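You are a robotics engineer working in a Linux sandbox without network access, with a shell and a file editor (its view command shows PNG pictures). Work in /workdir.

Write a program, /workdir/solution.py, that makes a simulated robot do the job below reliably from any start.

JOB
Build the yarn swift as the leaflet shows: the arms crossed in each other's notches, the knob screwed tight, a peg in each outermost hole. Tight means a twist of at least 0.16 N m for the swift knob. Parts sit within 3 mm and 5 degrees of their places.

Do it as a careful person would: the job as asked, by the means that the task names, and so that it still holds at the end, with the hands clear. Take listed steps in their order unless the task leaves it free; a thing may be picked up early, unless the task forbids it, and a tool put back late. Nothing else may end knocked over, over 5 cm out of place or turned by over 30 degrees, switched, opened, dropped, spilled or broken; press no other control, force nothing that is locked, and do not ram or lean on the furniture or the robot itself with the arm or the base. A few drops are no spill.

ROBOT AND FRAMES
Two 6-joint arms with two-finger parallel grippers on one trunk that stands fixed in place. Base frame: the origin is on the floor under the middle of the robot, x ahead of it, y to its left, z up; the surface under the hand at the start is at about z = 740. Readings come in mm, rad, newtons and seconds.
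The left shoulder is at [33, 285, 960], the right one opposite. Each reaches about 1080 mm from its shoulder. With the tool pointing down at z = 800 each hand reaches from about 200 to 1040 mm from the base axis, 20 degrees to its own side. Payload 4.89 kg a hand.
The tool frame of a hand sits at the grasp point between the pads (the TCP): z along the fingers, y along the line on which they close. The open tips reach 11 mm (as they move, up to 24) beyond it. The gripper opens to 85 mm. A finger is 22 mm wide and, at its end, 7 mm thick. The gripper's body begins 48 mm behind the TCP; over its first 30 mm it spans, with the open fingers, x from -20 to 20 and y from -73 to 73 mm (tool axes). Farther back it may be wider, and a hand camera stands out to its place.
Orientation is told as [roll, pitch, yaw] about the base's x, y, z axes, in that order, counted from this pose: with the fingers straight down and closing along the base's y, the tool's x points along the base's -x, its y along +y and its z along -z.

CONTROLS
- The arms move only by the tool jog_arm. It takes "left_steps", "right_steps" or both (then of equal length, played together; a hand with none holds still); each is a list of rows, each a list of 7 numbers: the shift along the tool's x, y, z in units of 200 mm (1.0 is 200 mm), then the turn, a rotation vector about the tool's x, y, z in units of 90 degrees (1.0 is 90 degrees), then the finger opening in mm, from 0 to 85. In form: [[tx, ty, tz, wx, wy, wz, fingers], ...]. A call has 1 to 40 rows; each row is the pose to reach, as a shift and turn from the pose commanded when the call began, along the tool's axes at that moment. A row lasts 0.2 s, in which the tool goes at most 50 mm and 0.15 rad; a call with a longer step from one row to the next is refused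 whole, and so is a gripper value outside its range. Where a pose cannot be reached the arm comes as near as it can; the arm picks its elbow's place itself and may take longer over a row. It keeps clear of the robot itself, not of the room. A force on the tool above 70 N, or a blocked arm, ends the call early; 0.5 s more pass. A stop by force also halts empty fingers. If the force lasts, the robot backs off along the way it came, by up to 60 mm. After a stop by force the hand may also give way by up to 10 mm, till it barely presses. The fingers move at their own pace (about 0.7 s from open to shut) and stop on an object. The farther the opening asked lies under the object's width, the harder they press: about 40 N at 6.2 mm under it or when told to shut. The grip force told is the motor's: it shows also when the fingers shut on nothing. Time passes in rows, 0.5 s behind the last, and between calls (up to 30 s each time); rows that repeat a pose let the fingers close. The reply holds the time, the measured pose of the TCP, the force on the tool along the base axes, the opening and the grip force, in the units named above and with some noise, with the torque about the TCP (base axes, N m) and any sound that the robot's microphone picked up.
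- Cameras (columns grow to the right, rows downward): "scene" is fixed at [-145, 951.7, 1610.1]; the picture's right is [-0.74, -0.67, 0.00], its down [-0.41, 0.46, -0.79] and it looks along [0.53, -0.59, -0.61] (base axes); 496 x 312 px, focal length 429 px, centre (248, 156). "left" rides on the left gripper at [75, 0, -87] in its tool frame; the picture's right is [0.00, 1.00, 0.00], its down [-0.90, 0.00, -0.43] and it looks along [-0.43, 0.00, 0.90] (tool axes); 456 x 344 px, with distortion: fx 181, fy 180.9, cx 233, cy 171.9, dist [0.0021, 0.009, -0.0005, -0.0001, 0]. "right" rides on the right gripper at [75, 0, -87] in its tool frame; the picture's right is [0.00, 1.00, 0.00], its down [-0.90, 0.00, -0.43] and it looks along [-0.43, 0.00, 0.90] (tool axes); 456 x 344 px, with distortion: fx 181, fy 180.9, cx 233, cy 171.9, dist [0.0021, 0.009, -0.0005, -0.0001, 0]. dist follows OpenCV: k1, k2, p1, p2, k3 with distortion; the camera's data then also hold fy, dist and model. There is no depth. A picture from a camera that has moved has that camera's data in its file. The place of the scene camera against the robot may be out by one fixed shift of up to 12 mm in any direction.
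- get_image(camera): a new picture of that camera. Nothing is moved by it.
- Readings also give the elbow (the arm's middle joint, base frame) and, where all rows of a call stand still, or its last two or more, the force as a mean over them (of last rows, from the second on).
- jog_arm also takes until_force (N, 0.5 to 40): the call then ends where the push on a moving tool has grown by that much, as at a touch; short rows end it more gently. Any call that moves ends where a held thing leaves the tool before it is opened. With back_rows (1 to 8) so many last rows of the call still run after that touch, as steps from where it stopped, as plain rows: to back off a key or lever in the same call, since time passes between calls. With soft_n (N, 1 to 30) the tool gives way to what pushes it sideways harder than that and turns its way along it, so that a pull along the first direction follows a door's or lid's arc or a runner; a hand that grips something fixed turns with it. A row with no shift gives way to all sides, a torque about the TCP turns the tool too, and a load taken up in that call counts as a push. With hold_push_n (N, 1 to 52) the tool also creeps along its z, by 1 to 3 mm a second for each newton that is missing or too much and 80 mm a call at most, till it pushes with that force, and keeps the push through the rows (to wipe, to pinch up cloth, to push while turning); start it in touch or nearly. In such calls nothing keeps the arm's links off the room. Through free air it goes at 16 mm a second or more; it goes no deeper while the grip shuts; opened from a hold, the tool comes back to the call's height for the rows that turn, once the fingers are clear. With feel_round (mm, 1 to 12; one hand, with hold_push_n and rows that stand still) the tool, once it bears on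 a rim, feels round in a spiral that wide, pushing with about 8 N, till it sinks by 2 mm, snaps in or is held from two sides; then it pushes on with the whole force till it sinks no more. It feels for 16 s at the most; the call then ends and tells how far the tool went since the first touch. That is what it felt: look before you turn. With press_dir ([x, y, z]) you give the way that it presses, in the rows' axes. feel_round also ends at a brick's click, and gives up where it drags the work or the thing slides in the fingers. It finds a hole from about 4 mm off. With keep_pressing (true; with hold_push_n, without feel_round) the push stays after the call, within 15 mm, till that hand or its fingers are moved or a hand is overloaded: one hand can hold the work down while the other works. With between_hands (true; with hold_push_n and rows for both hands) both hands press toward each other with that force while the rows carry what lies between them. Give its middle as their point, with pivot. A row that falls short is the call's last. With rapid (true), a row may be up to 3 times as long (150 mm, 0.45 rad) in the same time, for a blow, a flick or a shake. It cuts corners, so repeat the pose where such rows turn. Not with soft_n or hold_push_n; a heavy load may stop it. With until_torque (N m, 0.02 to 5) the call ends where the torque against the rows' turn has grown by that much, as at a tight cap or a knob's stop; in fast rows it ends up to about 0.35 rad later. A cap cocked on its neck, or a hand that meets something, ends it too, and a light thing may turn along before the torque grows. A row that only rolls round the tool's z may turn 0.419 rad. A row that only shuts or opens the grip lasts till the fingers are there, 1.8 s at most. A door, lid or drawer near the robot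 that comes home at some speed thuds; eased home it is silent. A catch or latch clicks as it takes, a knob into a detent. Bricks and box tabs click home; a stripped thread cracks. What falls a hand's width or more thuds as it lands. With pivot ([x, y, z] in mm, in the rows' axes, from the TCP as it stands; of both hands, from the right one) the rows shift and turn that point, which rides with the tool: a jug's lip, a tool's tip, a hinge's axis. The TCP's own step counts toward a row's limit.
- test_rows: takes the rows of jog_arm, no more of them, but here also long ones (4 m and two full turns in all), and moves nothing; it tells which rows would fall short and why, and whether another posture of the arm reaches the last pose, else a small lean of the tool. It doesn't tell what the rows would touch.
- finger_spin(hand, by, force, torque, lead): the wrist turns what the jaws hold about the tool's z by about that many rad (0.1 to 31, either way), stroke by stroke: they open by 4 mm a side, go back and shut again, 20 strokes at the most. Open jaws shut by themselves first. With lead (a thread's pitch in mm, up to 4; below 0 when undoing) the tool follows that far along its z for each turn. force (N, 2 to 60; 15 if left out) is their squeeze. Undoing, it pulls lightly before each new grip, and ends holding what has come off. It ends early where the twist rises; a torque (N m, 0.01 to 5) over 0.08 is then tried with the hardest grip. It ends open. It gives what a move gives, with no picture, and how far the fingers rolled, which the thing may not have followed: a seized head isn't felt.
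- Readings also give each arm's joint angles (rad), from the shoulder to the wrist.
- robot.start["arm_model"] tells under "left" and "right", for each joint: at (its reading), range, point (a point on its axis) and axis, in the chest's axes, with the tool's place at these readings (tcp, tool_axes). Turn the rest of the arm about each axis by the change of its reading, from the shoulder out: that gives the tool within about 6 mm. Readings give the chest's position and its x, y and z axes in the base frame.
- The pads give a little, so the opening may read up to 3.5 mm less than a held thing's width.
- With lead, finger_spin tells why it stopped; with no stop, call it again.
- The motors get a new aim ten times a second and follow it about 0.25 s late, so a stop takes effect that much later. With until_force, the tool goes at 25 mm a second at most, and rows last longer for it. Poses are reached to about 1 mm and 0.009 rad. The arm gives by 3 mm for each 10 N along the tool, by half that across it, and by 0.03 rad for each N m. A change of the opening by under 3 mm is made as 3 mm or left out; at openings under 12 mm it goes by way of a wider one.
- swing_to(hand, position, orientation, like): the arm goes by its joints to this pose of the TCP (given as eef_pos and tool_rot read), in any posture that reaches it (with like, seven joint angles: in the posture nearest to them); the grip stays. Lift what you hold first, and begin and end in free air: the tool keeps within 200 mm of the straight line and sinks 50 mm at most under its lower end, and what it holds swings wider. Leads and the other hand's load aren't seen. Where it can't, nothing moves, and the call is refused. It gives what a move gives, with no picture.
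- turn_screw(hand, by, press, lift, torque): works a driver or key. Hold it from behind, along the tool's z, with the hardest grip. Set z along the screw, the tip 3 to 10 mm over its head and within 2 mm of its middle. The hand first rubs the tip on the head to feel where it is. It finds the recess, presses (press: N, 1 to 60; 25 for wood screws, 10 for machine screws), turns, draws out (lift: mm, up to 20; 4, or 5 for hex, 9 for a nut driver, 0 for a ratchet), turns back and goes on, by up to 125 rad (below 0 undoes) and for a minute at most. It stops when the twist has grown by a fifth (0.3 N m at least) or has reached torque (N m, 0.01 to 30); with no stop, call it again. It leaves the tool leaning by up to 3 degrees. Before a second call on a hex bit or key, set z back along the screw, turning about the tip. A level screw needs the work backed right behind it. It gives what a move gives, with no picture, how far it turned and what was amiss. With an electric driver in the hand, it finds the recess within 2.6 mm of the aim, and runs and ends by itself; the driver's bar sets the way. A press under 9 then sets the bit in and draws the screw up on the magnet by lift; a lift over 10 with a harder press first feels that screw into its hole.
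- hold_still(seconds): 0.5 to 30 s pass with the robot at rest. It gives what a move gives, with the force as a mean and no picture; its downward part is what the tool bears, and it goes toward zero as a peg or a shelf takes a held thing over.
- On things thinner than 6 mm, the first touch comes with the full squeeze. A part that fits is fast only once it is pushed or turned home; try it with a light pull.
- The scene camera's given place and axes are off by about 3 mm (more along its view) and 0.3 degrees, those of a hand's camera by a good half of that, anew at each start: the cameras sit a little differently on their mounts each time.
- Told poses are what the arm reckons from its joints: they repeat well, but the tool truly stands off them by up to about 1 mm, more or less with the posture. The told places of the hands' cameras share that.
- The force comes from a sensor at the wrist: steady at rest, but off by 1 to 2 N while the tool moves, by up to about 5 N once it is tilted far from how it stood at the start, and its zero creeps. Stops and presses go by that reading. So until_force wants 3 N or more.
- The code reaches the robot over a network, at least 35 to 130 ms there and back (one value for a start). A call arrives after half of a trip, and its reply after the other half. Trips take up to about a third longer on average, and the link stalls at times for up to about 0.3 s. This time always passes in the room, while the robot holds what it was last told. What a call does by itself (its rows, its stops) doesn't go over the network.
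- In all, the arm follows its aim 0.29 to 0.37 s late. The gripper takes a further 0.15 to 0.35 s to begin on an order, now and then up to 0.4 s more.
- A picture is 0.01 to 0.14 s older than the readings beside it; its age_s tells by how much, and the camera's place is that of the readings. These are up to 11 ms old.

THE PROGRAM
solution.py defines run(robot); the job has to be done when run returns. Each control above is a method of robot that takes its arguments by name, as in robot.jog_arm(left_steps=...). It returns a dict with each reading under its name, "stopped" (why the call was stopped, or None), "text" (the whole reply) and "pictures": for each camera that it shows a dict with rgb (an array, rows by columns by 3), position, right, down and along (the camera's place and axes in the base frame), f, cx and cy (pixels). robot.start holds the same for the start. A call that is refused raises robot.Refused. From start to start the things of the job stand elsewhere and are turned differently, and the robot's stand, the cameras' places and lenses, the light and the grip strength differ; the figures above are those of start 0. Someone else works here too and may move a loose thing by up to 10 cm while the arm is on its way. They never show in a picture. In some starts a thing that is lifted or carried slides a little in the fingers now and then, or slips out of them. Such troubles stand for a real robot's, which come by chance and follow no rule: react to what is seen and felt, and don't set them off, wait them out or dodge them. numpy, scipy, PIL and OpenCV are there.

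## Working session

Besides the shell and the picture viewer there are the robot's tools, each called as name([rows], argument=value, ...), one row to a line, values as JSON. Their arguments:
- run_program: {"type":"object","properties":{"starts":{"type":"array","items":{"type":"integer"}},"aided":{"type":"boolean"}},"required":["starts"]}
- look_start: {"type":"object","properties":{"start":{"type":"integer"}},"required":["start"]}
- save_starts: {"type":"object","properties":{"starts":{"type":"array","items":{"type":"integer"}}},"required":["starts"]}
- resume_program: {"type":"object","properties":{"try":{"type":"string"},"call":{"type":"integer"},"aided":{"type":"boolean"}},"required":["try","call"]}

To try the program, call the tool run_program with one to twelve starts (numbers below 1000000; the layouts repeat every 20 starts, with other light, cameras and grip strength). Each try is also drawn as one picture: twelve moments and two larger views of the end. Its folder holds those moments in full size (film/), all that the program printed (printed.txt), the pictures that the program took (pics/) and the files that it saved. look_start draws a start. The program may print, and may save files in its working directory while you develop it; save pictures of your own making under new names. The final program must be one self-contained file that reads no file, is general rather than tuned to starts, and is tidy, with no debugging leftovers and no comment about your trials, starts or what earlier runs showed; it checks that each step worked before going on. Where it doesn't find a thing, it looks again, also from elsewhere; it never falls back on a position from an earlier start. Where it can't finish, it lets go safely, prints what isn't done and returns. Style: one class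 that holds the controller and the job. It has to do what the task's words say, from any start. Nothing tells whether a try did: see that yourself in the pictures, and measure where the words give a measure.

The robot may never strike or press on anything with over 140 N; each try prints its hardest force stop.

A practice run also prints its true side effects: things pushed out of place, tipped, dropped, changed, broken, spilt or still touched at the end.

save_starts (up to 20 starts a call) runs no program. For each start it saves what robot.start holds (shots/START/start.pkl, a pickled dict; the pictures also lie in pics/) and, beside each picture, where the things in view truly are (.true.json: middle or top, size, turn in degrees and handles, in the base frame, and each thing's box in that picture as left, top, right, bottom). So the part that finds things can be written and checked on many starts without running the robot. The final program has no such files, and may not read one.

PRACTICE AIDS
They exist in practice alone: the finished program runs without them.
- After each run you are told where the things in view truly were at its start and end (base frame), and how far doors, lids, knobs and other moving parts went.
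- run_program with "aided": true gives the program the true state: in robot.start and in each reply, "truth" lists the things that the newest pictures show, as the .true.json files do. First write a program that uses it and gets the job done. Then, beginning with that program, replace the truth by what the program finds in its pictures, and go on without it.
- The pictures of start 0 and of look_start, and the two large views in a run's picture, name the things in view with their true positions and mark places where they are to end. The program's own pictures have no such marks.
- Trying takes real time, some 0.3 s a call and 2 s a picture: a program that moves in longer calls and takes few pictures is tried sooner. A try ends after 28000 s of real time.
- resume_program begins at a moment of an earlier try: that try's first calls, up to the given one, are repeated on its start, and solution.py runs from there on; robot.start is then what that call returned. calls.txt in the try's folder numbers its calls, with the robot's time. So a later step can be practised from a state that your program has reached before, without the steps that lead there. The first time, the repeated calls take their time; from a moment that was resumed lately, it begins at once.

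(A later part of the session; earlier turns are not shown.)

```bash
cd /workdir && cat src/c_job.py
```

```text
# ---------------------------------------------------------------- the job

HANDS = ("left", "right")
ARM_BASES = {"left": np.array([60.0, 420.0]), "right": np.array([60.0, -420.0])}
REACH = (280, 860)
WRIST_YAWS = np.radians(np.arange(-120, 121, 10))
SEATS = {"bush": 45, "lower": 57, "upper": 57, "washer": 75, "knob": 88.5}
SPINDLE_TOP = 93
KNOB_HOME = 81
THREAD_PITCH = 1.25
KNOB_TORQUE = 0.24
PEG_RADIUS = 160
PEG_DEPTH = 16


def downward(x, y, z, yaw=0.0):
    return level(x, y, z, yaw) @ DOWN


def raised(pose, height):
    return pose_of(UP * height) @ pose


def distance(one, other):
    return np.linalg.norm(one[:3, 3] - other[:3, 3])


def between(start, end, share):
    """A pose on the way; the wrist goes round by way of its middle position."""
    first, last = (inverse(level(*pose[:3, 3], yaw_of(pose))) @ pose for pose in (start, end))
    lean = first @ pose_of(turn=share * turn_of(inverse(first) @ last))
    return level(*(start + share * (end - start))[:3, 3], yaw_of(start) + share * (yaw_of(end) - yaw_of(start))) @ lean


def path(poses, stride, turn):
    """Evenly spaced poses along straight lines through the given ones."""
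    steps = []
    for start, end in zip(poses, poses[1:]):
        angle = max(abs(yaw_of(end) - yaw_of(start)), np.linalg.norm(turn_of(inverse(start) @ end)))
        count = int(np.ceil(max(distance(start, end) / stride, 1.15 * angle / turn) - 1e-6))
        steps += [between(start, end, (k + 1) / count) for k in range(count)]
    return steps or [poses[-1]]


def gap(points, pose, boxes):
    """The least distance from the points to boxes that are given in the frame of a pose."""
    local = place(inverse(pose), points)[:, None]
    outside = np.maximum(boxes[..., 0] - local, local - boxes[..., 1]).clip(0)
    return np.sqrt((outside ** 2).sum(-1).min(initial=1e6))


class SwiftBuilder:
    def __init__(self, robot):
        self.robot, self.reading = robot, robot.start
        self.aim = {hand: self.measured(hand) for hand in HANDS}
        self.opening = dict.fromkeys(HANDS, 85.0)
        self.told_mount = {hand: inverse(self.aim[hand]) @ camera_pose(robot.start["pictures"][hand]) for hand in HANDS}
        self.mount = dict(self.told_mount)
        self.load = dict.fromkeys(HANDS)
        self.at = {}
        self.done = []

    # ---- moving

    def measured(self, hand):
        pose = pose_of(self.reading[hand + "_eef_pos"])
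        pose[:3, :3] = Rotation.from_euler("xyz", self.reading[hand + "_tool_rot"]).as_matrix()
        return pose @ DOWN

    def move(self, hand, *poses, opening=None, stride=45, **options):
        """Moves a hand straight through the poses. Returns why it stopped early, if it did."""
        if opening is not None:
            self.opening[hand] = opening
        steps = path([self.aim[hand], *poses], stride, 0.145) if poses else [self.aim[hand]]
        if poses and "until_force" not in options:
            steps.append(steps[-1])
        for first in range(0, len(steps), 40):
            batch = steps[first:first + 40]
            shifts = [inverse(self.aim[hand]) @ step for step in batch]
            rows = [np.r_[shift[:3, 3] / 200, turn_of(shift) / (np.pi / 2), self.opening[hand]].tolist() for shift in shifts]
            self.reading = self.robot.jog_arm(**{hand + "_steps": rows}, **options)
            now = self.measured(hand)
            if self.reading["stopped"] or distance(now, batch[-1]) > 6:
                self.aim[hand] = now
                return self.reading["stopped"] or "out of reach"
            self.aim[hand] = between(batch[-1], now, 0.3) if poses and not options else batch[-1]
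        return None

    def feel(self, hand, pose, force=4):
        """Moves gently to a pose and returns how far short of it something was touched."""
        self.move(hand, pose, stride=5, until_force=force)
        return distance(self.measured(hand), pose)

    def reaches(self, hand, pose):
        wrist = place(pose, (0, 0, -140))
        span = np.linalg.norm(wrist[:2] - ARM_BASES[hand])
        return REACH[0] < span < REACH[1] + min(25, (1100 - wrist[2]) / 5) and abs(yaw_of(pose)) < 2.25

    def obstacles(self, *ignored):
        return np.vstack([place(pose, shape_of(name).bulk) for name, pose in self.at.items() if name not in ignored]
                         + [np.zeros((1, 3))])

    def clearance(self, hand, poses, points, opening=None):
        """How near the gripper and its load come to the points at any of the poses."""
        boxes, load, least = gripper_boxes(self.opening[hand] if opening is None else opening), self.load[hand], 100.0
        if load:
            boxes, bulk = gripper_boxes(shape_of(load.name).width), shape_of(load.name).bulk
            hull = np.stack([bulk.min(0), bulk.max(0)], -1)[None]
        for pose in poses:
            near = points[np.linalg.norm(points[:, :2] - pose[:2, 3], axis=1) < 300]
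            least = min(least, gap(near, pose, boxes), gap(near, pose @ load.pose, hull) if load else least)
        return least

    def route(self, hand, goal):
        """The lowest way to a pose that keeps clear of all that is known: up, across and down."""
        start, points, best = self.aim[hand], self.obstacles(), (-1, None)
        lowest = max(start[2, 3], goal[2, 3])
        for height in np.arange(lowest, max(lowest + 1, 1090), 20):
            first, last = (raised(pose, height - pose[2, 3]) for pose in (start, goal))
            turned, moved = last.copy(), first.copy()
            turned[:3, 3], moved[:3, 3] = first[:3, 3], last[:3, 3]
            for across in ([first, last], [first, turned, last], [first, moved, last]):
                room = self.clearance(hand, path(across, 20, 0.1), points)
                if room > best[0]:
                    best = room, across + [goal]
                if room > 14:
                    return best[1]
        return best[1]

    def travel(self, hand, goal, opening=None):
        other = HANDS[1 - HANDS.index(hand)]
        if distance(self.aim[other], self.rest(other)) > 20:
            self.park(other)
        if opening is not None:
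            self.opening[hand] = opening
        return self.move(hand, *self.route(hand, goal))

    @staticmethod
    def rest(hand):
        return downward(420, ARM_BASES[hand][1] * 1.2, 1040)

    def park(self, hand):
        self.move(hand, *self.route(hand, self.rest(hand)))

    def best_turn(self, hand, poses, *ignored, opening=None):
        """Of several tool poses, one in reach with room round it that takes little turning."""
        points = self.obstacles(*ignored)

        def merit(pose):
            turning = abs(yaw_of(pose) - yaw_of(self.aim[hand])) + abs(yaw_of(pose))
            return min(self.clearance(hand, [pose], points, opening), 30) - 1.5 * turning

        poses = [pose for pose in poses if self.reaches(hand, pose)]
        if not poses:
            raise RuntimeError(f"a place is out of the {hand} hand's reach")
        return max(poses, key=merit)

    # ---- seeing

    def look(self, hand):
        picture = self.robot.get_image(camera=hand)["pictures"][hand]
        tool = camera_pose(picture) @ inverse(self.told_mount[hand])
        return make_view(picture, tool, self.mount[hand], self.reading[hand + "_opening"])

    def survey(self, rows=(430, 640), height=1100):
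        """Pictures of the whole table from both hands."""
        views = []
        for x in rows:
            for hand, y in (("left", 250), ("right", -280)):
                if not self.load[hand]:
                    goal = downward(x, y, height)
                    self.move(hand, raised(self.aim[hand], max(0, 1040 - self.aim[hand][2, 3])), goal, opening=85)
                    views.append(self.look(hand))
        return views

    def map_table(self, views):
        """Keeps the table's outline, and the places on it that something covers."""
        xs, ys = np.arange(150, 1100, 5.0), np.arange(-900, 900, 5.0)
        bare = np.max([chart([view], "table", TABLE, xs, ys)[0] for view in views], axis=0) > 0.5
        solid = cv2.morphologyEx(bare.astype(np.uint8), cv2.MORPH_OPEN, np.ones((7, 7)))
        places = lattice(xs, ys, [TABLE])[:, :2].astype(np.float32)
        self.table = cv2.convexHull(places[solid.ravel() > 0])
        self.covered = places[~bare.ravel()]

    def spot(self, views, name, middle=(600, 0), span=(400, 680), z=TABLE, pattern=None, avoid=()):
        """The best match for a thing in the views: its rough pose and the score."""
        shape = shape_of(name)
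        found = match(views, pattern or shape.pattern, shape.yaws, middle, np.array(span), z,
                      cell=2.0 if len(shape.yaws) == 1 else 3.0)
        score = found.score.ravel()
        if "leaflet" in self.at and name != "leaflet":
            behind = place(inverse(self.at["leaflet"]), found.places)
            score = score - np.where(np.abs(behind[:, 1]) < 220, 1.0, 0.003 * behind[:, 0]) * (behind[:, 0] > 0)
        for pose in avoid:
            score = score - (np.abs(place(inverse(pose), found.places)[:, :2]) < (90, 28)).all(1)
        for index in np.argsort(-score)[:3000]:
            if cv2.pointPolygonTest(self.table, found.places[index, :2].tolist(), True) > 10:
                return level(*found.places[index], found.yaw.ravel()[index]), score[index]
        return None, 0.0

    def take_stock(self):
        """Finds everything on the table, from further places too if something is missing."""
        views = []
        for rows, height in (((430, 640), 1100), ((530, 740), 1060), ((360, 600), 1140)):
            views += self.survey(rows, height)
            self.map_table(views)
            self.at, missing = {}, []
            for name in ("leaflet", "foot", "lower", "upper", "block", "board", "bush", "washer", "knob"):
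                rival = {"upper": "lower", "board": "block"}.get(name)
                pose, score = self.spot(views, name, z=TABLE + 16 * (name == "washer"),
                                        avoid=[self.at[rival]] if rival in self.at else [])
                if score > 0.5:
                    self.at[name] = pose
                elif name != "board":
                    missing.append(name)
            if not missing:
                break
        else:
            raise RuntimeError("not found: " + ", ".join(missing))
        self.set_pegs(range(4))
        if np.less(*(max(notch_depth(view, self.at[name]) for view in views) for name in ("lower", "upper"))):
            self.at["lower"], self.at["upper"] = self.at["upper"], self.at["lower"]

    def set_pegs(self, numbers):
        for number in numbers:
            self.at[f"peg {number}"] = level(*place(self.at["block"], (SOCKETS[number], 0, 7)))

    def calibrate(self, hand):
        """Finds how the hand's camera really sits, from views of the foot's rim all round."""
        shape = SHAPES["foot"]
        for _ in range(3):
            self.locate(hand, "foot")
            x, y, _ = self.at["foot"][:3, 3]
            views = []
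            for yaw, height, back in ((0, 125, 0), (-1.7, 125, 0), (-1.7, 250, -30), (1.7, 250, 40), (1.7, 125, 0)):
                goal = downward(x, y, TABLE + height, yaw) @ pose_of((back, 0, 0))
                if self.reaches(hand, goal) and self.clearance(hand, [goal], self.obstacles("foot"), 85) > 10:
                    self.travel(hand, goal, opening=85)
                    views.append(self.look(hand))
            edges = [find_edges(view, shape, fit(view, shape, self.at["foot"], (5, 5, 3, 0, 0, 0), 8)[0], 2) for view in views]

            def mount(change):
                return self.told_mount[hand] @ pose_of(change[:3], change[3:6])

            def residuals(change):
                for edge in edges:
                    edge.view.camera = edge.view.tool @ mount(change)
                return np.concatenate([misses(edge, level(x + change[6], y + change[7], TABLE)) - change[8] for edge in edges])

            change, spread = np.zeros(9), np.array([2, 2, 3, 0.004, 0.004, 0.004, 5, 5, 0.2])
            weight = 0.1 * np.concatenate([edge.weight for edge in edges])
            for tolerance in (5, 1.5):
                change = solve(residuals, weight, spread, change, tolerance)
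            if len(views) > 2 and np.percentile(np.abs(residuals(change)), 80) < 0.9:
                self.mount[hand] = mount(change)
                self.at["foot"] = level(x + change[6], y + change[7], TABLE)
                return
        raise RuntimeError(f"the {hand} camera's views of the foot do not agree")

    def grasps(self, name):
        """The tool poses that would hold a thing where it lies."""
        pose, shape = self.at[name], shape_of(name)
        if len(shape.yaws) == 1:
            return [downward(*place(pose, shape.grasp), yaw) for yaw in WRIST_YAWS]
        return [pose @ level(0, 0, 0, flip) @ pose_of(shape.grasp) @ DOWN for flip in (0, np.pi)]

    def respot(self, views, name, span):
        """Looks for a thing round where it was, and notes where it is. Returns whether it was seen."""
        loose = [number for number in range(4) if f"peg {number}" not in self.done and f"peg {number}" in self.at]
        sought = "block" if name.startswith("peg") else name
        old = self.at[sought]
        rival = {"lower": "upper", "upper": "lower"}.get(name)
        pose, score = self.spot(views, sought, old[:2, 3], span, old[2, 3], avoid=[self.at[rival]] if rival in self.at else [],
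                                pattern=block_pattern(SOCKETS[loose]) if sought == "block" else None)
        if score < 0.45:
            return False
        pose = pose @ level(0, 0, 0, np.pi * round((yaw_of(old) - yaw_of(pose)) / np.pi))
        self.at[sought] = pose
        if sought == "block":
            self.set_pegs(loose)
        return True

    def locate(self, hand, name):
        """Finds a thing from above and then from close by. Returns the grasp that the hand ends over."""
        shape = shape_of(name)
        opening = shape.width + 18
        for _ in range(5):
            grasp = self.best_turn(hand, self.grasps(name), name, opening=opening)
            self.travel(hand, raised(grasp, max(110, 900 - grasp[2, 3])), opening=opening)
            if not self.respot([self.look(hand)], name, 130):
                self.respot(self.survey(), name, 700)
                continue
            grasp = self.best_turn(hand, self.grasps(name), name, opening=opening)
            self.travel(hand, raised(grasp, 75 if name == "foot" else 62 if name.startswith("peg") else 45))
            view = self.look(hand)
            spread = (4, 4, 0 if name == "foot" or name.startswith("peg") else 4, 0, 0, 0.03 * (len(shape.yaws) > 1))
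            pose, quality = fit(view, shape, self.at[name], spread, 7)
            print(name, "located", np.round(pose[:3, 3], 1), round(quality, 2))
            if quality < 0.5:
                continue
            support = min((TABLE, TABLE + 8, TABLE + 16), key=lambda z: abs(z - pose[2, 3]))
            if spread[2] and abs(support - pose[2, 3]) < 4:
                eye = view.camera[:3, 3]
                pose[:3, 3] += (pose[:3, 3] - eye) * (support - pose[2, 3]) / (pose[2, 3] - eye[2])
                pose = fit(view, shape, pose, (2, 2, 0) + spread[3:], 3)[0]
            self.at[name] = pose
            return min(self.grasps(name), key=lambda other: abs(yaw_of(other) - yaw_of(grasp)))
        raise RuntimeError(f"the {name} was not found")

    # ---- handling

    def hand_for(self, name, usual):
        order = sorted(HANDS, key=lambda hand: hand != usual)
        return next((hand for hand in order if any(self.reaches(hand, raised(pose, 110)) for pose in self.grasps(name))), usual)

    def holds(self, hand):
        return self.load[hand] and abs(self.reading[hand + "_opening"] - shape_of(self.load[hand].name).width + 1) < 4

    def pick(self, hand, name):
        for _ in range(4):
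            grasp = self.locate(hand, name)
            self.move(hand, raised(grasp, self.aim[hand][2, 3] - grasp[2, 3]))
            if self.feel(hand, grasp, force=6) < 2.5:
                self.move(hand, opening=0)
                pose = inverse(self.measured(hand)) @ self.at[name]
                pose[1, 3] = 0
                self.load[hand] = Record(name=name, pose=pose_of(pose[:3, 3], turn_of(inverse(grasp) @ self.at[name])))
                if self.holds(hand):
                    del self.at[name]
                    return
                self.load[hand] = None
            self.move(hand, opening=shape_of(name).width + 18)
            self.move(hand, raised(self.aim[hand], 60))
        raise RuntimeError(f"the {name} could not be grasped")

    def release(self, hand):
        load, self.load[hand] = self.load[hand], None
        pose = self.measured(hand) @ load.pose
        self.at[load.name] = pose
        self.move(hand, opening=shape_of(load.name).width + 18)
        self.move(hand, raised(self.aim[hand], 65))

    def check_load(self, hand, view):
        """Updates where the load sits in the fingers and masks it in the view."""
        load, shape = self.load[hand], shape_of(self.load[hand].name)
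        pose, quality = fit(view, shape, view.tool @ load.pose, (0.5, 0.3, 0.5, 0.003, 0.008, 0.003), 3, view.tool)
        loose, better = fit(view, shape, view.tool @ load.pose, (4, 0.3, 4, 0.003, 0.1, 0.003), 7, view.tool)
        print(load.name, "in hand", np.round((inverse(view.tool) @ pose)[:3, 3] - load.pose[:3, 3], 2), round(quality, 2),
              np.round((inverse(view.tool) @ loose)[:3, 3] - load.pose[:3, 3], 2), round(better, 2))
        if better > quality + 0.12:
            pose = loose
        load.pose = inverse(view.tool) @ pose
        cover(view, shape.pieces, pose)

    def find_foot(self, hand, view):
        """Measures the foot in a view, past what sits on it; looks further if it has been moved."""
        for _ in range(3):
            for name in set(SEATS) & set(self.done):
                cover(view, SHAPES[name].pieces, self.at[name])
            pose, quality = fit(view, SHAPES["foot"], self.at["foot"], (3, 3, 0, 0, 0, 0), 6)
            print("foot seen", np.round(pose[:2, 3], 1), round(quality, 2))
            if quality > 0.5:
                self.shift_swift(pose)
                return
            self.move(hand, raised(self.aim[hand], max(0, 980 - self.aim[hand][2, 3])))
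            view = self.look(hand)
            pose, score = self.spot([view], "foot", self.at["foot"][:2, 3], 150)
            if score > 0.3:
                self.shift_swift(pose)
        raise RuntimeError("the foot was not found again")

    def shift_swift(self, foot):
        shift = pose_of(foot[:3, 3] - self.at["foot"][:3, 3])
        for name in {"foot", *self.done} & set(self.at):
            self.at[name] = shift @ self.at[name]

    def find_arm(self, view, name):
        """Measures how far an arm on the spindle has turned."""
        x, y, z = self.at["foot"][:3, 3]
        pose, quality = fit(view, SHAPES[name], level(x, y, z + SEATS[name], yaw_of(self.at[name])), (0.7, 0.7, 0.4, 0.003, 0.006, 0.06), 8)
        print(name, "seen", np.round(pose[:3, 3], 1), np.round(np.degrees(turn_of(pose)), 2), round(quality, 2))
        if quality > 0.5:
            self.at[name] = pose
        return quality > 0.5

    def insert(self, hand, seats, refresh, height, overshoot):
        """Lowers the load onto one of its seats from a height, aiming anew by `refresh` for each try."""
        for _ in range(6):
            load = self.load[hand]
            goal = self.best_turn(hand, [seat @ inverse(load.pose) for seat in seats()], "foot", *self.done)
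            self.travel(hand, raised(goal, height))
            if not self.holds(hand):
                return False
            view = self.look(hand)
            self.check_load(hand, view)
            refresh(view)
            goal = min((seat @ inverse(load.pose) for seat in seats()), key=lambda pose: abs(yaw_of(pose) - yaw_of(goal)))
            print("correction", np.round(raised(goal, height)[:3, 3] - self.aim[hand][:3, 3], 1))
            if distance(raised(goal, height), self.aim[hand]) > 5:
                continue
            self.move(hand, raised(goal, height))
            short = self.feel(hand, raised(goal, -overshoot))
            print("short", round(short - overshoot, 1), self.reading[hand + "_ft_force"], self.reading["stopped"])
            if short < overshoot + 1.5:
                return True
            self.move(hand, raised(self.aim[hand], height + overshoot - short), stride=10)
        raise RuntimeError(f"the {self.load[hand].name} would not go into its place")

    # ---- the steps

    def plan(self, movable):
        """Chooses the foot's place and the lower arm's direction so that the cross has room."""
        here = self.at["foot"][:2, 3]
        steps = np.arange(-260, 261, 10) if movable else [0]
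        sites = here + lattice(steps, steps, [0])[:, :2]
        moves = np.linalg.norm(sites - here, axis=1)
        cost = 25 * (moves > 0) + 0.15 * moves
        covered = self.covered[np.linalg.norm(self.covered - here, axis=1) > 82]
        for index in np.flatnonzero(moves):
            cost[index] += 4 * max(0, 100 - np.linalg.norm(covered - sites[index], axis=1).min())
        cost += 4 * (np.linalg.norm(sites - ARM_BASES["left"], axis=1) - REACH[1] + 50).clip(0)

        def crowding(name, margin, direction):
            points = place(self.at[name], shape_of(name).bulk)
            points = points[np.abs(points[:, 2] - TABLE - 60) < 10] if name == "leaflet" else points
            points = np.unique(np.round(points[:, :2] / 10), axis=0) * 10
            offset = points - sites[:, None]
            along, across = np.abs(offset @ direction), offset @ (-direction[1], direction[0])
            return (margin - np.hypot((along - 165).clip(0), across).min(1)).clip(0)

        margins = {"leaflet": 55, "knob": 55, "washer": 55, **{f"peg {number}": 65 for number in range(4)}}
        yaws = np.radians(np.arange(0, 180, 5))
        directions = np.c_[np.cos(yaws), np.sin(yaws)]
        bars = np.array([sum(2 * crowding(name, margin, direction) for name, margin in margins.items())
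                         + sum(3 * (np.linalg.norm(sites + side * PEG_RADIUS * direction - ARM_BASES["right"], axis=1) - REACH[1] + 10).clip(0)
                               for side in (-1, 1)) for direction in directions])
        total = cost + bars + np.roll(bars, len(yaws) // 2, axis=0) + [3 * crowding("upper", 45, direction) for direction in directions]
        turn, site = np.unravel_index(total.argmin(), total.shape)
        print("plan", np.round(here), np.round(sites[site]), np.degrees(yaws[turn]), round(total.min(), 1))
        return sites[site], yaws[turn]

    def stand_foot(self):
        self.calibrate("left")
        for _ in range(3):
            site, _ = self.plan(movable=True)
            if np.linalg.norm(site - self.at["foot"][:2, 3]) < 5:
                break
            self.covered = self.covered[np.linalg.norm(self.covered - self.at["foot"][:2, 3], axis=1) > 82]
            self.pick("left", "foot")
            goal = self.best_turn("left", [level(*site, TABLE, yaw) @ inverse(self.load["left"].pose) for yaw in WRIST_YAWS])
            self.travel("left", raised(goal, 6))
            print("foot carried", self.reading["left_opening"], self.reading["left_ft_force"], self.reading["stopped"])
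            self.feel("left", raised(goal, -1), force=8)
            self.release("left")
            self.locate("left", "foot")
            if np.linalg.norm(site - self.at["foot"][:2, 3]) < 15:
                break
        self.calibrate("right")

    def thread_on(self, name):
        """Puts a part over the spindle."""
        hand = self.hand_for(name, "left" if name in ("lower", "upper") else "right")
        yaw = self.plan(movable=False)[1] if name == "lower" else None

        def seats():
            yaws = WRIST_YAWS
            if name in ("lower", "upper"):
                yaws = (yaw if name == "lower" else yaw_of(self.at["lower"]) + np.pi / 2) + np.array([0, np.pi])
            return [level(*self.at["foot"][:2, 3], TABLE + SEATS[name], turn) for turn in yaws]

        def refresh(view):
            self.find_foot(hand, view)
            if name == "upper":
                self.find_arm(view, "lower")

        self.pick(hand, name)
        if not self.insert(hand, seats, refresh, SPINDLE_TOP + 6 - SEATS[name], 2):
            raise RuntimeError(f"the {name} slipped out")
        if name == "knob":
            self.screw_down(hand)
        self.release(hand)

    def screw_down(self, hand):
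        start, rolled = self.aim[hand], 0.0
        while rolled < 60:
            self.reading = self.robot.finger_spin(hand=hand, by=8.4, force=15, torque=KNOB_TORQUE, lead=THREAD_PITCH)
            self.aim[hand], self.opening[hand] = self.measured(hand), self.reading[hand + "_opening"]
            rolled += self.reading["fingers rolled"]
            print("spin", round(rolled, 1), self.reading[hand + "_eef_pos"], self.reading[hand + "_tool_rot"], self.reading["stopped"])
            if self.reading["stopped"]:
                return
            self.move(hand, downward(*start[:2, 3], self.aim[hand][2, 3], yaw_of(self.aim[hand])))
        raise RuntimeError("the knob did not get tight")

    def set_peg(self, name, carrier, side):
        hand = "right"

        def seats():
            return [level(*place(self.at[carrier], (side * PEG_RADIUS, 0, 18 - PEG_DEPTH)), yaw) for yaw in WRIST_YAWS]

        def refresh(view):
            for other in self.done:
                if other in self.at and other not in ("foot", "bush", carrier):
                    cover(view, shape_of(other).pieces, self.at[other])
            self.find_arm(view, carrier)

        self.pick(hand, name)
        self.move(hand, raised(self.aim[hand], 24), stride=8)
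        if not self.insert(hand, seats, refresh, PEG_DEPTH + 9, -0.5):
            raise RuntimeError(f"the {name} slipped out")
        self.release(hand)

    def build(self):
        steps = ["foot", "bush", "lower", "upper", "washer", "knob", *(f"peg {number}" for number in range(4))]
        try:
            self.take_stock()
            self.stand_foot()
            self.done.append("foot")
            for name in SEATS:
                self.thread_on(name)
                self.done.append(name)
            holes = [(carrier, side) for carrier in ("lower", "upper") for side in (-1, 1)]
            holes.sort(key=lambda hole: -np.linalg.norm(place(self.at[hole[0]], (hole[1] * PEG_RADIUS, 0, 0)) - self.at["block"][:3, 3]))
            for name, hole in zip(steps[-4:], holes):
                self.set_peg(name, *hole)
                self.done.append(name)
        except (RuntimeError, self.robot.Refused) as trouble:
            print(f"Stopped: {trouble}. Not done:", ", ".join(step for step in steps if step not in self.done))
        for hand in HANDS:
            self.park(hand)


def run(robot):
    SwiftBuilder(robot).build()
```

```bash
cd /workdir; ls runs
```

```text
001_start0
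003_start4
004_start4
005_start4
006_start4
007_start4
008_start0
008_start12
008_start15
008_start18
008_start19
008_start2
008_start5
008_start6
008_start7
008_start8
009_start1
009_start10
009_start11
009_start13
009_start14
009_start16
009_start17
009_start3
009_start4
009_start9
010_start13
010_start4
010_start5
011_start4
```

```bash
cd /workdir && ls runs/010_start4 | head -30; cat runs/010_start4/log.txt | cut -c1-250; cat dev/e7.py; cat runs/011_start4/printed.txt | cut -c1-300 | head -40
```

```text
calls.txt
film
film.png
log.txt
pics
printed.txt
solution.py
v001.pkl
v002.pkl
v003.pkl
v004.pkl
v005.pkl
v006.pkl
v007.pkl
v008.pkl
v009.pkl
v010.pkl
v011.pkl
v012.pkl
v013.pkl
v014.pkl
v015.pkl
v016.pkl
v017.pkl
v018.pkl
v019.pkl
v020.pkl
v021.pkl
v022.pkl
v023.pkl
[v1 l t=2.3 call=2] [v2 r t=4.4 call=4] [v3 l t=6.5 call=6] [v4 r t=8.6 call=8] [v5 l t=21.8 call=11] [v6 l t=23.3 call=13] foot located [641.1 232.2 740. ] 1.0
[v7 l t=25.2 call=15] [v8 l t=29.1 call=17] [v9 l t=31.0 call=19] [v10 l t=37.7 call=21] [v11 l t=39.6 call=23] plan [645. 231.] [565. 101.] 0.0 47.9
[v12 l t=46.5 call=25] [v13 l t=48.1 call=27] foot located [645.4 231.5 740. ] 1.0
foot carried 27.5 [0.9, 0.6, -15.2] None
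[v14 l t=62.5 call=36] [v15 l t=64.0 call=38] foot located [565.8 102.5 740.2] 1.0
[v16 r t=72.5 call=41] [v17 r t=73.9 call=43] foot located [566.3 102.1 740.2] 1.0
[v18 r t=76.0 call=45] [v19 r t=80.1 call=47] [v20 r t=82.0 call=49] [v21 r t=88.7 call=51] [v22 r t=90.5 call=53] [v23 r t=94.8 call=55] [v24 r t=96.5 call=57] bush located [749.9  14.7 738.1] 0.9
[v25 r t=105.5 call=62] bush in hand [0.41 0.59 0.43] 0.83 [-0.41  0.26  1.9 ] 0.49
foot seen [565.3 103.1] 1.0
correction [ 0.5 -0.6  0.5]
short 34.2 [-0.4, -0.9, 0.3] stopped in row 7 (right hand): the force on the tool changed by as much as was asked; the commanded pose now lies on the row's line, as far along as the tool got
[v26 r t=111.6 call=67] bush in hand [-0.04  0.18  0.17] 0.83 [-0.31  0.14  0.58] 0.55
foot seen [565.2 103.2] 1.0
correction [-0.2 -0.1  0. ]
short 33.6 [0.8, -0.3, -0.4] stopped in row 7 (right hand): the force on the tool changed by as much as was asked; the commanded pose now lies on the row's line, as far along as the tool got
[v27 r t=118.0 call=72] bush in hand [-0.08  0.06  0.11] 0.83 [-0.48  0.06  0.65] 0.57
foot seen [565.2 103.2] 1.0
correction [-0.1 -0.1  0.1]
short -0.5 [1.0, -0.2, 0.4] stopped in row 12 (right hand): the force on the tool changed by as much as was asked; the commanded pose now lies on the row's line, as far along as the tool got
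plan [565. 103.] [565. 103.] 0.0 0.0
[v28 l t=134.6 call=79] [v29 l t=137.1 call=81] lower located [447.9 131.9 738.8] 1.0
[v30 l t=147.3 call=86] lower in hand [0.28 0.45 0.17] 0.9 [0.59 0.46 1.81] 0.97
foot seen [565.6 102.7] 1.0
correction [ 0.6 -1.   0. ]
short 0.2 [0.7, -0.7, 1.1] stopped in row 9 (left hand): the force on the tool changed by as much as was asked; the commanded pose now lies on the row's line, as far along as the tool got
[v31 l t=156.7 call=92] [v32 l t=159.2 call=94] upper located [668.7 381.7 739. ] 0.99
[v33 l t=169.4 call=99] upper in hand [-0.53  0.28  0.06] 0.91 [-1.18  0.28  0.81] 0.95
foot seen [566.  102.4] 1.0
lower seen [566.  102.4 797. ] [0.   0.   0.11] 0.0
correction [0.1 0.4 0.1]
short -0.3 [0.2, 0.2, 1.2] stopped in row 9 (left hand): the force on the tool changed by as much as was asked; the commanded pose now lies on the row's line, as far along as the tool got
[v34 r t=184.0 call=106] [v35 r t=185.7 call=108] washer located [ 508.2 -172.1  753.7] 0.81
[v36 r t=194.2 call=113] washer in hand [0.41 0.31 0.27] 0.45 [-0.02  0.32  1.04] 0.45
foot seen [565.3 103.3] 0.99
correction [-0.3  0.5  0.4]
short 0.0 [0.8, 0.1, 0.7] stopped in row 6 (right hand): the force on the tool changed by as much as was asked; the commanded pose now lies on the row's line, as far along as the tool got
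[v37 r t=202.7 call=119] [v38 r t=204.4 call=121] knob located [ 637.7 -146.5  737.3] 0.97
[v39 r t=213.3 call=126] knob in hand [0.12 0.16 0.28] 0.62 [-2.93  0.35  3.63] 0.76
foot seen [565.3 103.2] 1.0
correction [-2.1 -0.4  3.7]
short 0.6 [0.7, -0.2, 0.7] stopped in row 3 (right hand): the force on the tool changed by as much as was asked; the commanded pose now lies on the row's line, as far along as the tool got
  !! 129 finger_spin t 238.0 ['fingers rolled: 2.094', 'strokes: 2', 'stopped: the grip shut on nothing']
spin 2.1 [564.3, 102.4, 865.6] [0.011, 0.01, 1.045] the grip shut on nothing
[v40 r t=244.3 call=133] [v41 r t=246.3 call=135] peg 0 located [ 763.3 -266.   747. ] 0.64
[v42 r t=261.0 call=141] peg 0 in hand [0.35 0.51 0.08] 0.81 [-0.23  0.61  2.32] 0.97
upper seen [565.1 103.4 796.8] [-7.000e-02  5.000e-02  8.989e+01] 0.99
correction [-0.1  0.1  2.3]
short 1.4 [1.3, -0.1, -0.2] None
[v43 r t=270.4 call=147] [v44 r t=275.9 call=149] peg 1 located [ 764.6 -131.8  747. ] 0.66
[v45 r t=287.7 call=155] peg 1 in hand [0.22 0.48 0.06] 0.71 [-0.38  0.55  1.75] 0.91
lower seen [565.1 103.  797. ] [-0.   -0.1  -0.08] 0.96
correction [-0.7 -0.4  2.2]
short 0.8 [1.0, 0.1, -0.1] None
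[v46 r t=296.4 call=161] [v47 r t=299.7 call=163] peg 2 located [ 763.2 -175.6  747. ] 0.65
[v48 r t=310.8 call=169] peg 2 in hand [-0.14  0.35  0.  ] 0.4 [-2.02  0.48  1.06] 0.76
lower seen [564.7 103.6 796.8] [-0.    0.06 -0.33] 0.99
correction [-0.9  0.1  0.7]
short 1.4 [2.1, -0.1, 0.9] None
[v49 r t=318.9 call=175] [v50 r t=321.2 call=177] peg 3 located [ 762.9 -219.6  747. ] 0.58
[v51 r t=331.7 call=183] peg 3 in hand [-0.28  0.28  0.12] 0.47 [-3.64  0.44  0.21] 0.75
upper seen [565.3 102.8 797. ] [ 1.e-02 -3.e-02  9.e+01] 1.0
correction [ 0.2  0.2 -0.2]
short 1.4 [0.7, 1.5, 2.1] None
END t 342.8 ['foot', 'bush', 'lower', 'upper', 'washer', 'knob', 'peg 0', 'peg 1', 'peg 2', 'peg 3']
def run(robot):
    b=B(robot); h='right'
    def cam_at(c,pitch,yaw=0):
        R=rot(0,pitch,np.radians(yaw)); return np.array(c,float)-R@[75,0,-87],R
    def shot(c,pitch,yaw,tag,g=85):
        p,R=cam_at(c,pitch,yaw); b.toz(h,930); b.move(h,[*p[:2],930],R,g=g); b.move(h,p,hold=2); b.pic(h,tag)
    b.move('left',[420,500,1040])
    shot([576,-148,778],-1.1,0,'knob')
    shot([606,-148,815],-.5,0,'knob')
    shot([725,13,815],-.5,0,'bush')
    shot([482,-173,825],-.5,0,'washer')
    b.toz(h,930); b.move(h,[764,-132,930],rot(),g=35); b.toz(h,822); b.move(h,g=0); b.toz(h,930)
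    b.move(h,[620,-330,930],rot(0,-1.0,0)); b.toz(h,800); b.move(h,g=40); b.toz(h,930); b.move(h,[640,-330,930],rot(),hold=3)
    r=b.pic(h,'drop',['peg'])
    t=min([t for t in r['truth'] if t['name']=='yarn peg'],key=lambda t:t['centre'][2])
    shot([t['centre'][0],t['centre'][1]+25,815],-.5,-90,'peg')
    b.toz(h,1000); b.move(h,[420,-500,1040],rot())
    h='left'
    shot([520,231,778],-1.1,0,'foot')
    shot([560,231,830],-1.1,0,'foot')
    shot([648,383,825],-.5,0,'upper')
    shot([428,131,825],-.5,0,'lower')
    b.toz(h,1000); b.move(h,[420,500,1040],rot())
    for h,sg in(('right',-1),):
        for p in ([300,-316,900],[260,-350,900],[230,-420,900],[200,-420,800],[250,-200,900],[200,0,900],[300,-600,800]):
            p0,Ra=b.cmd[h]; d=Ra.T@(np.array(p)-p0)
            print(p,robot.test_rows(**{h+'_steps':[[*map(float,d/200),0,0,0,85]]})['text'][:200])
move [ 420.  500. 1040.] {} left -> [419.5, 499.8, 1039.9] [-0.002, -0.005, -0.002] F [0.5, 0.0, 0.1] T [0.0, 0.09, 0.01] op 85.1 0.1 t 2.3 []
move [ 523.6 -200.6  930. ] {} right -> [523.7, -200.1, 930.0] [0.0, 0.002, 0.0] F [0.1, -0.2, 0.5] T [0.05, 0.02, 0.02] op 85.1 0.1 t 3.7 []
move [ 687.6 -148.   930. ] {} right -> [687.0, -147.4, 930.3] [-0.005, -1.096, 0.004] F [-2.0, -0.5, 2.1] T [-0.01, 0.15, 0.15] op 85.1 0.1 t 6.0 []
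move [ 687.6 -148.   805.4] {} right -> [687.7, -147.6, 805.4] [0.002, -1.099, -0.002] F [-1.6, -0.9, 2.2] T [0.02, 0.2, 0.18] op 85.1 0.0 t 7.8 []
move [ 687.6 -148.   930. ] {} right -> [687.0, -147.4, 929.4] [0.0, -1.098, -0.002] F [-1.6, -0.6, 1.8] T [-0.01, 0.17, 0.14] op 85.1 0.0 t 9.2 []
move [ 713.5 -148.   930. ] {} right -> [713.5, -147.8, 930.0] [-0.002, -0.501, 0.002] F [-0.6, 0.1, 1.0] T [-0.01, 0.01, 0.04] op 85.1 0.1 t 11.0 []
move [ 713.5 -148.   774.6] {} right -> [713.2, -148.2, 774.5] [0.0, -0.501, 0.002] F [-1.3, 0.3, 1.7] T [-0.06, -0.03, 0.05] op 85.1 0.0 t 12.9 []
move [ 713.5 -148.   930. ] {} right -> [713.5, -148.2, 929.7] [0.0, -0.499, 0.002] F [-1.2, 0.3, 1.6] T [-0.06, -0.04, 0.02] op 85.1 0.0 t 14.6 []
move [832.5  13.  930. ] {} right -> [832.0, 12.9, 929.4] [-0.002, -0.499, 0.002] F [-1.2, -0.8, 1.4] T [0.08, -0.06, 0.08] op 85.1 0.1 t 16.5 []
move [832.5  13.  774.6] {} right -> [832.6, 13.2, 774.0] [0.0, -0.501, 0.002] F [-1.3, -0.1, 1.8] T [0.01, -0.02, 0.05] op 85.1 0.1 t 18.4 []
move [832.5  13.  930. ] {} right -> [832.9, 13.3, 929.4] [0.0, -0.501, 0.002] F [-0.6, -0.5, 0.4] T [0.05, -0.07, 0.07] op 85.1 0.1 t 20.1 []
move [ 589.5 -173.   930. ] {} right -> [588.9, -172.9, 929.7] [0.002, -0.505, 0.0] F [-0.2, 0.3, 1.5] T [-0.07, 0.11, 0.03] op 85.1 0.0 t 22.3 []
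move [ 589.5 -173.   784.6] {} right -> [589.5, -173.1, 784.4] [0.0, -0.501, 0.002] F [-0.8, 0.1, 2.0] T [-0.02, 0.05, 0.03] op 85.1 0.0 t 24.2 []
move [ 589.5 -173.   930. ] {} right -> [589.0, -173.0, 930.1] [0.0, -0.501, 0.002] F [-1.2, 0.0, 1.3] T [-0.02, -0.06, 0.02] op 85.1 0.0 t 25.9 []
move [ 764. -132.  930.] {} right -> [764.0, -132.2, 929.7] [0.003, -0.002, -0.002] F [0.1, -0.1, -0.2] T [0.02, 0.03, -0.01] op 35.5 0.0 t 28.1 []
move [ 764. -132.  822.] {} right -> [765.4, -132.0, 831.0] [-0.012, -0.009, -0.002] F [0.2, 0.9, 17.5] T [-0.73, 0.06, -0.06] op 36.5 2.2 t 29.5 []
move [ 764. -132.  822.] {} right -> [764.4, -132.0, 823.2] [0.002, -0.002, -0.002] F [0.6, 0.7, 6.4] T [-0.03, 0.06, -0.01] op 14.1 20.3 t 31.0 []
move [ 764. -132.  930.] {} right -> [763.9, -132.3, 930.1] [0.002, 0.002, -0.002] F [0.1, 0.1, -0.5] T [0.03, 0.02, 0.0] op 14.1 20.7 t 32.4 []
move [ 620. -330.  930.] {} right -> [619.3, -330.5, 929.4] [-0.002, -1.0, 0.004] F [-1.4, -0.3, 1.8] T [0.01, 0.17, 0.09] op 14.1 20.8 t 34.8 []
move [ 620. -330.  800.] {} right -> [619.2, -330.0, 800.0] [-0.002, -1.002, 0.003] F [-1.5, -0.7, 2.0] T [0.0, 0.19, 0.17] op 14.1 20.5 t 36.2 []
move [ 620. -330.  800.] {} right -> [619.2, -330.1, 799.8] [-0.002, -1.0, 0.003] F [-1.5, -0.7, 1.9] T [0.01, 0.15, 0.16] op 40.3 0.1 t 37.8 []
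move [ 620. -330.  930.] {} right -> [619.4, -330.1, 930.1] [-0.002, -1.0, 0.002] F [-1.4, -0.3, 1.8] T [-0.02, 0.12, 0.08] op 40.3 0.1 t 39.1 []
move [ 640. -330.  930.] {} right -> [639.8, -330.4, 930.0] [0.002, 0.0, 0.002] F [-0.1, 0.2, 0.1] T [-0.01, -0.05, -0.01] op 40.3 0.0 t 42.1 []
   T {'name': 'yarn peg', 'centre': [645.0, -333.0, 748.0], 'size': [17.0, 17.0, 104.0], 'yaw': -89.0, 'tilt': 89, 'foot_top_z': [735.0, 760.0]}
   T {'name': 'yarn peg', 'centre': [763.0, -177.0, 799.0], 'size': [17.0, 17.0, 104.0], 'yaw': -91.0, 'tilt': 0, 'foot_top_z': [747.0, 851.0]}
   T {'name': 'yarn peg', 'centre': [763.0, -222.0, 799.0], 'size': [17.0, 17.0, 104.0], 'yaw': -90.0, 'tilt': 0, 'foot_top_z': [747.0, 851.0]}
   T {'name': 'yarn peg', 'centre': [762.0, -267.0, 799.0], 'size': [17.0, 17.0, 104.0], 'yaw': -90.0, 'tilt': 0, 'foot_top_z': [747.0, 851.0]}
   T {'name': 'yarn peg block', 'centre': [763.0, -200.0, 751.0], 'size': [180.0, 60.0, 23.0], 'yaw': -90.0, 'tilt': 0, 'foot_top_z': [740.0, 763.0]}
move [ 640. -330.  930.] {} right -> [639.9, -330.4, 930.1] [0.002, 0.0, 0.002] F [0.0, 0.1, 0.1] T [0.01, -0.04, -0.01] op 40.3 0.0 t 43.1 []
move [ 645.  -415.5  930. ] {} right -> [644.9, -415.3, 930.4] [0.0, -0.501, -1.572] F [0.3, -0.1, 0.4] T [0.0, 0.02, -0.02] op 85.1 0.1 t 46.3 []
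move [ 645.  -415.5  774.6] {} right -> [645.1, -415.3, 774.5] [0.0, -0.502, -1.573] F [0.1, -0.5, 0.0] T [0.02, -0.01, 0.0] op 85.1 0.1 t 48.2 []
move [ 645.  -415.5 1000. ] {} right -> [644.2, -415.1, 999.7] [0.002, -0.502, -1.573] F [0.2, -0.6, -0.7] T [-0.02, 0.01, -0.01] op 85.1 0.1 t 50.3 []
move [ 420. -500. 1040.] {} right -> [420.0, -499.4, 1040.1] [-0.002, -0.005, 0.0] F [0.6, 0.0, 0.1] T [0.03, 0.11, 0.0] op 85.1 0.1 t 53.5 []
move [420. 500. 930.] {} left -> [419.1, 499.5, 929.7] [-0.002, 0.0, -0.002] F [0.7, -0.1, 0.5] T [0.0, 0.11, 0.01] op 85.1 0.1 t 54.9 []
move [631.6 231.  930. ] {} left -> [630.9, 231.5, 929.6] [-0.002, -1.098, 0.009] F [-5.5, -3.2, 0.2] T [0.19, -0.34, 0.36] op 85.1 0.1 t 57.3 []
move [631.6 231.  805.4] {} left -> [631.2, 231.3, 805.2] [-0.004, -1.101, 0.007] F [-5.2, -3.8, -0.2] T [0.23, -0.36, 0.45] op 85.1 0.2 t 59.0 []
move [631.6 231.  930. ] {} left -> [631.8, 231.6, 929.7] [-0.003, -1.1, 0.007] F [-5.9, -3.5, -0.3] T [0.21, -0.42, 0.39] op 85.1 0.0 t 60.5 []
move [671.6 231.  930. ] {} left -> [671.7, 231.2, 929.9] [-0.003, -1.1, 0.007] F [-5.7, -3.1, -0.8] T [0.18, -0.47, 0.37] op 85.1 0.0 t 61.4 []
move [671.6 231.  857.4] {} left -> [670.7, 231.3, 857.0] [-0.003, -1.101, 0.007] F [-4.6, -3.1, -0.2] T [0.18, -0.32, 0.36] op 85.1 0.0 t 63.0 []
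move [671.6 231.  930. ] {} left -> [671.2, 231.2, 929.5] [-0.003, -1.101, 0.007] F [-5.4, -3.7, -1.0] T [0.23, -0.47, 0.41] op 85.1 0.1 t 64.2 []
```

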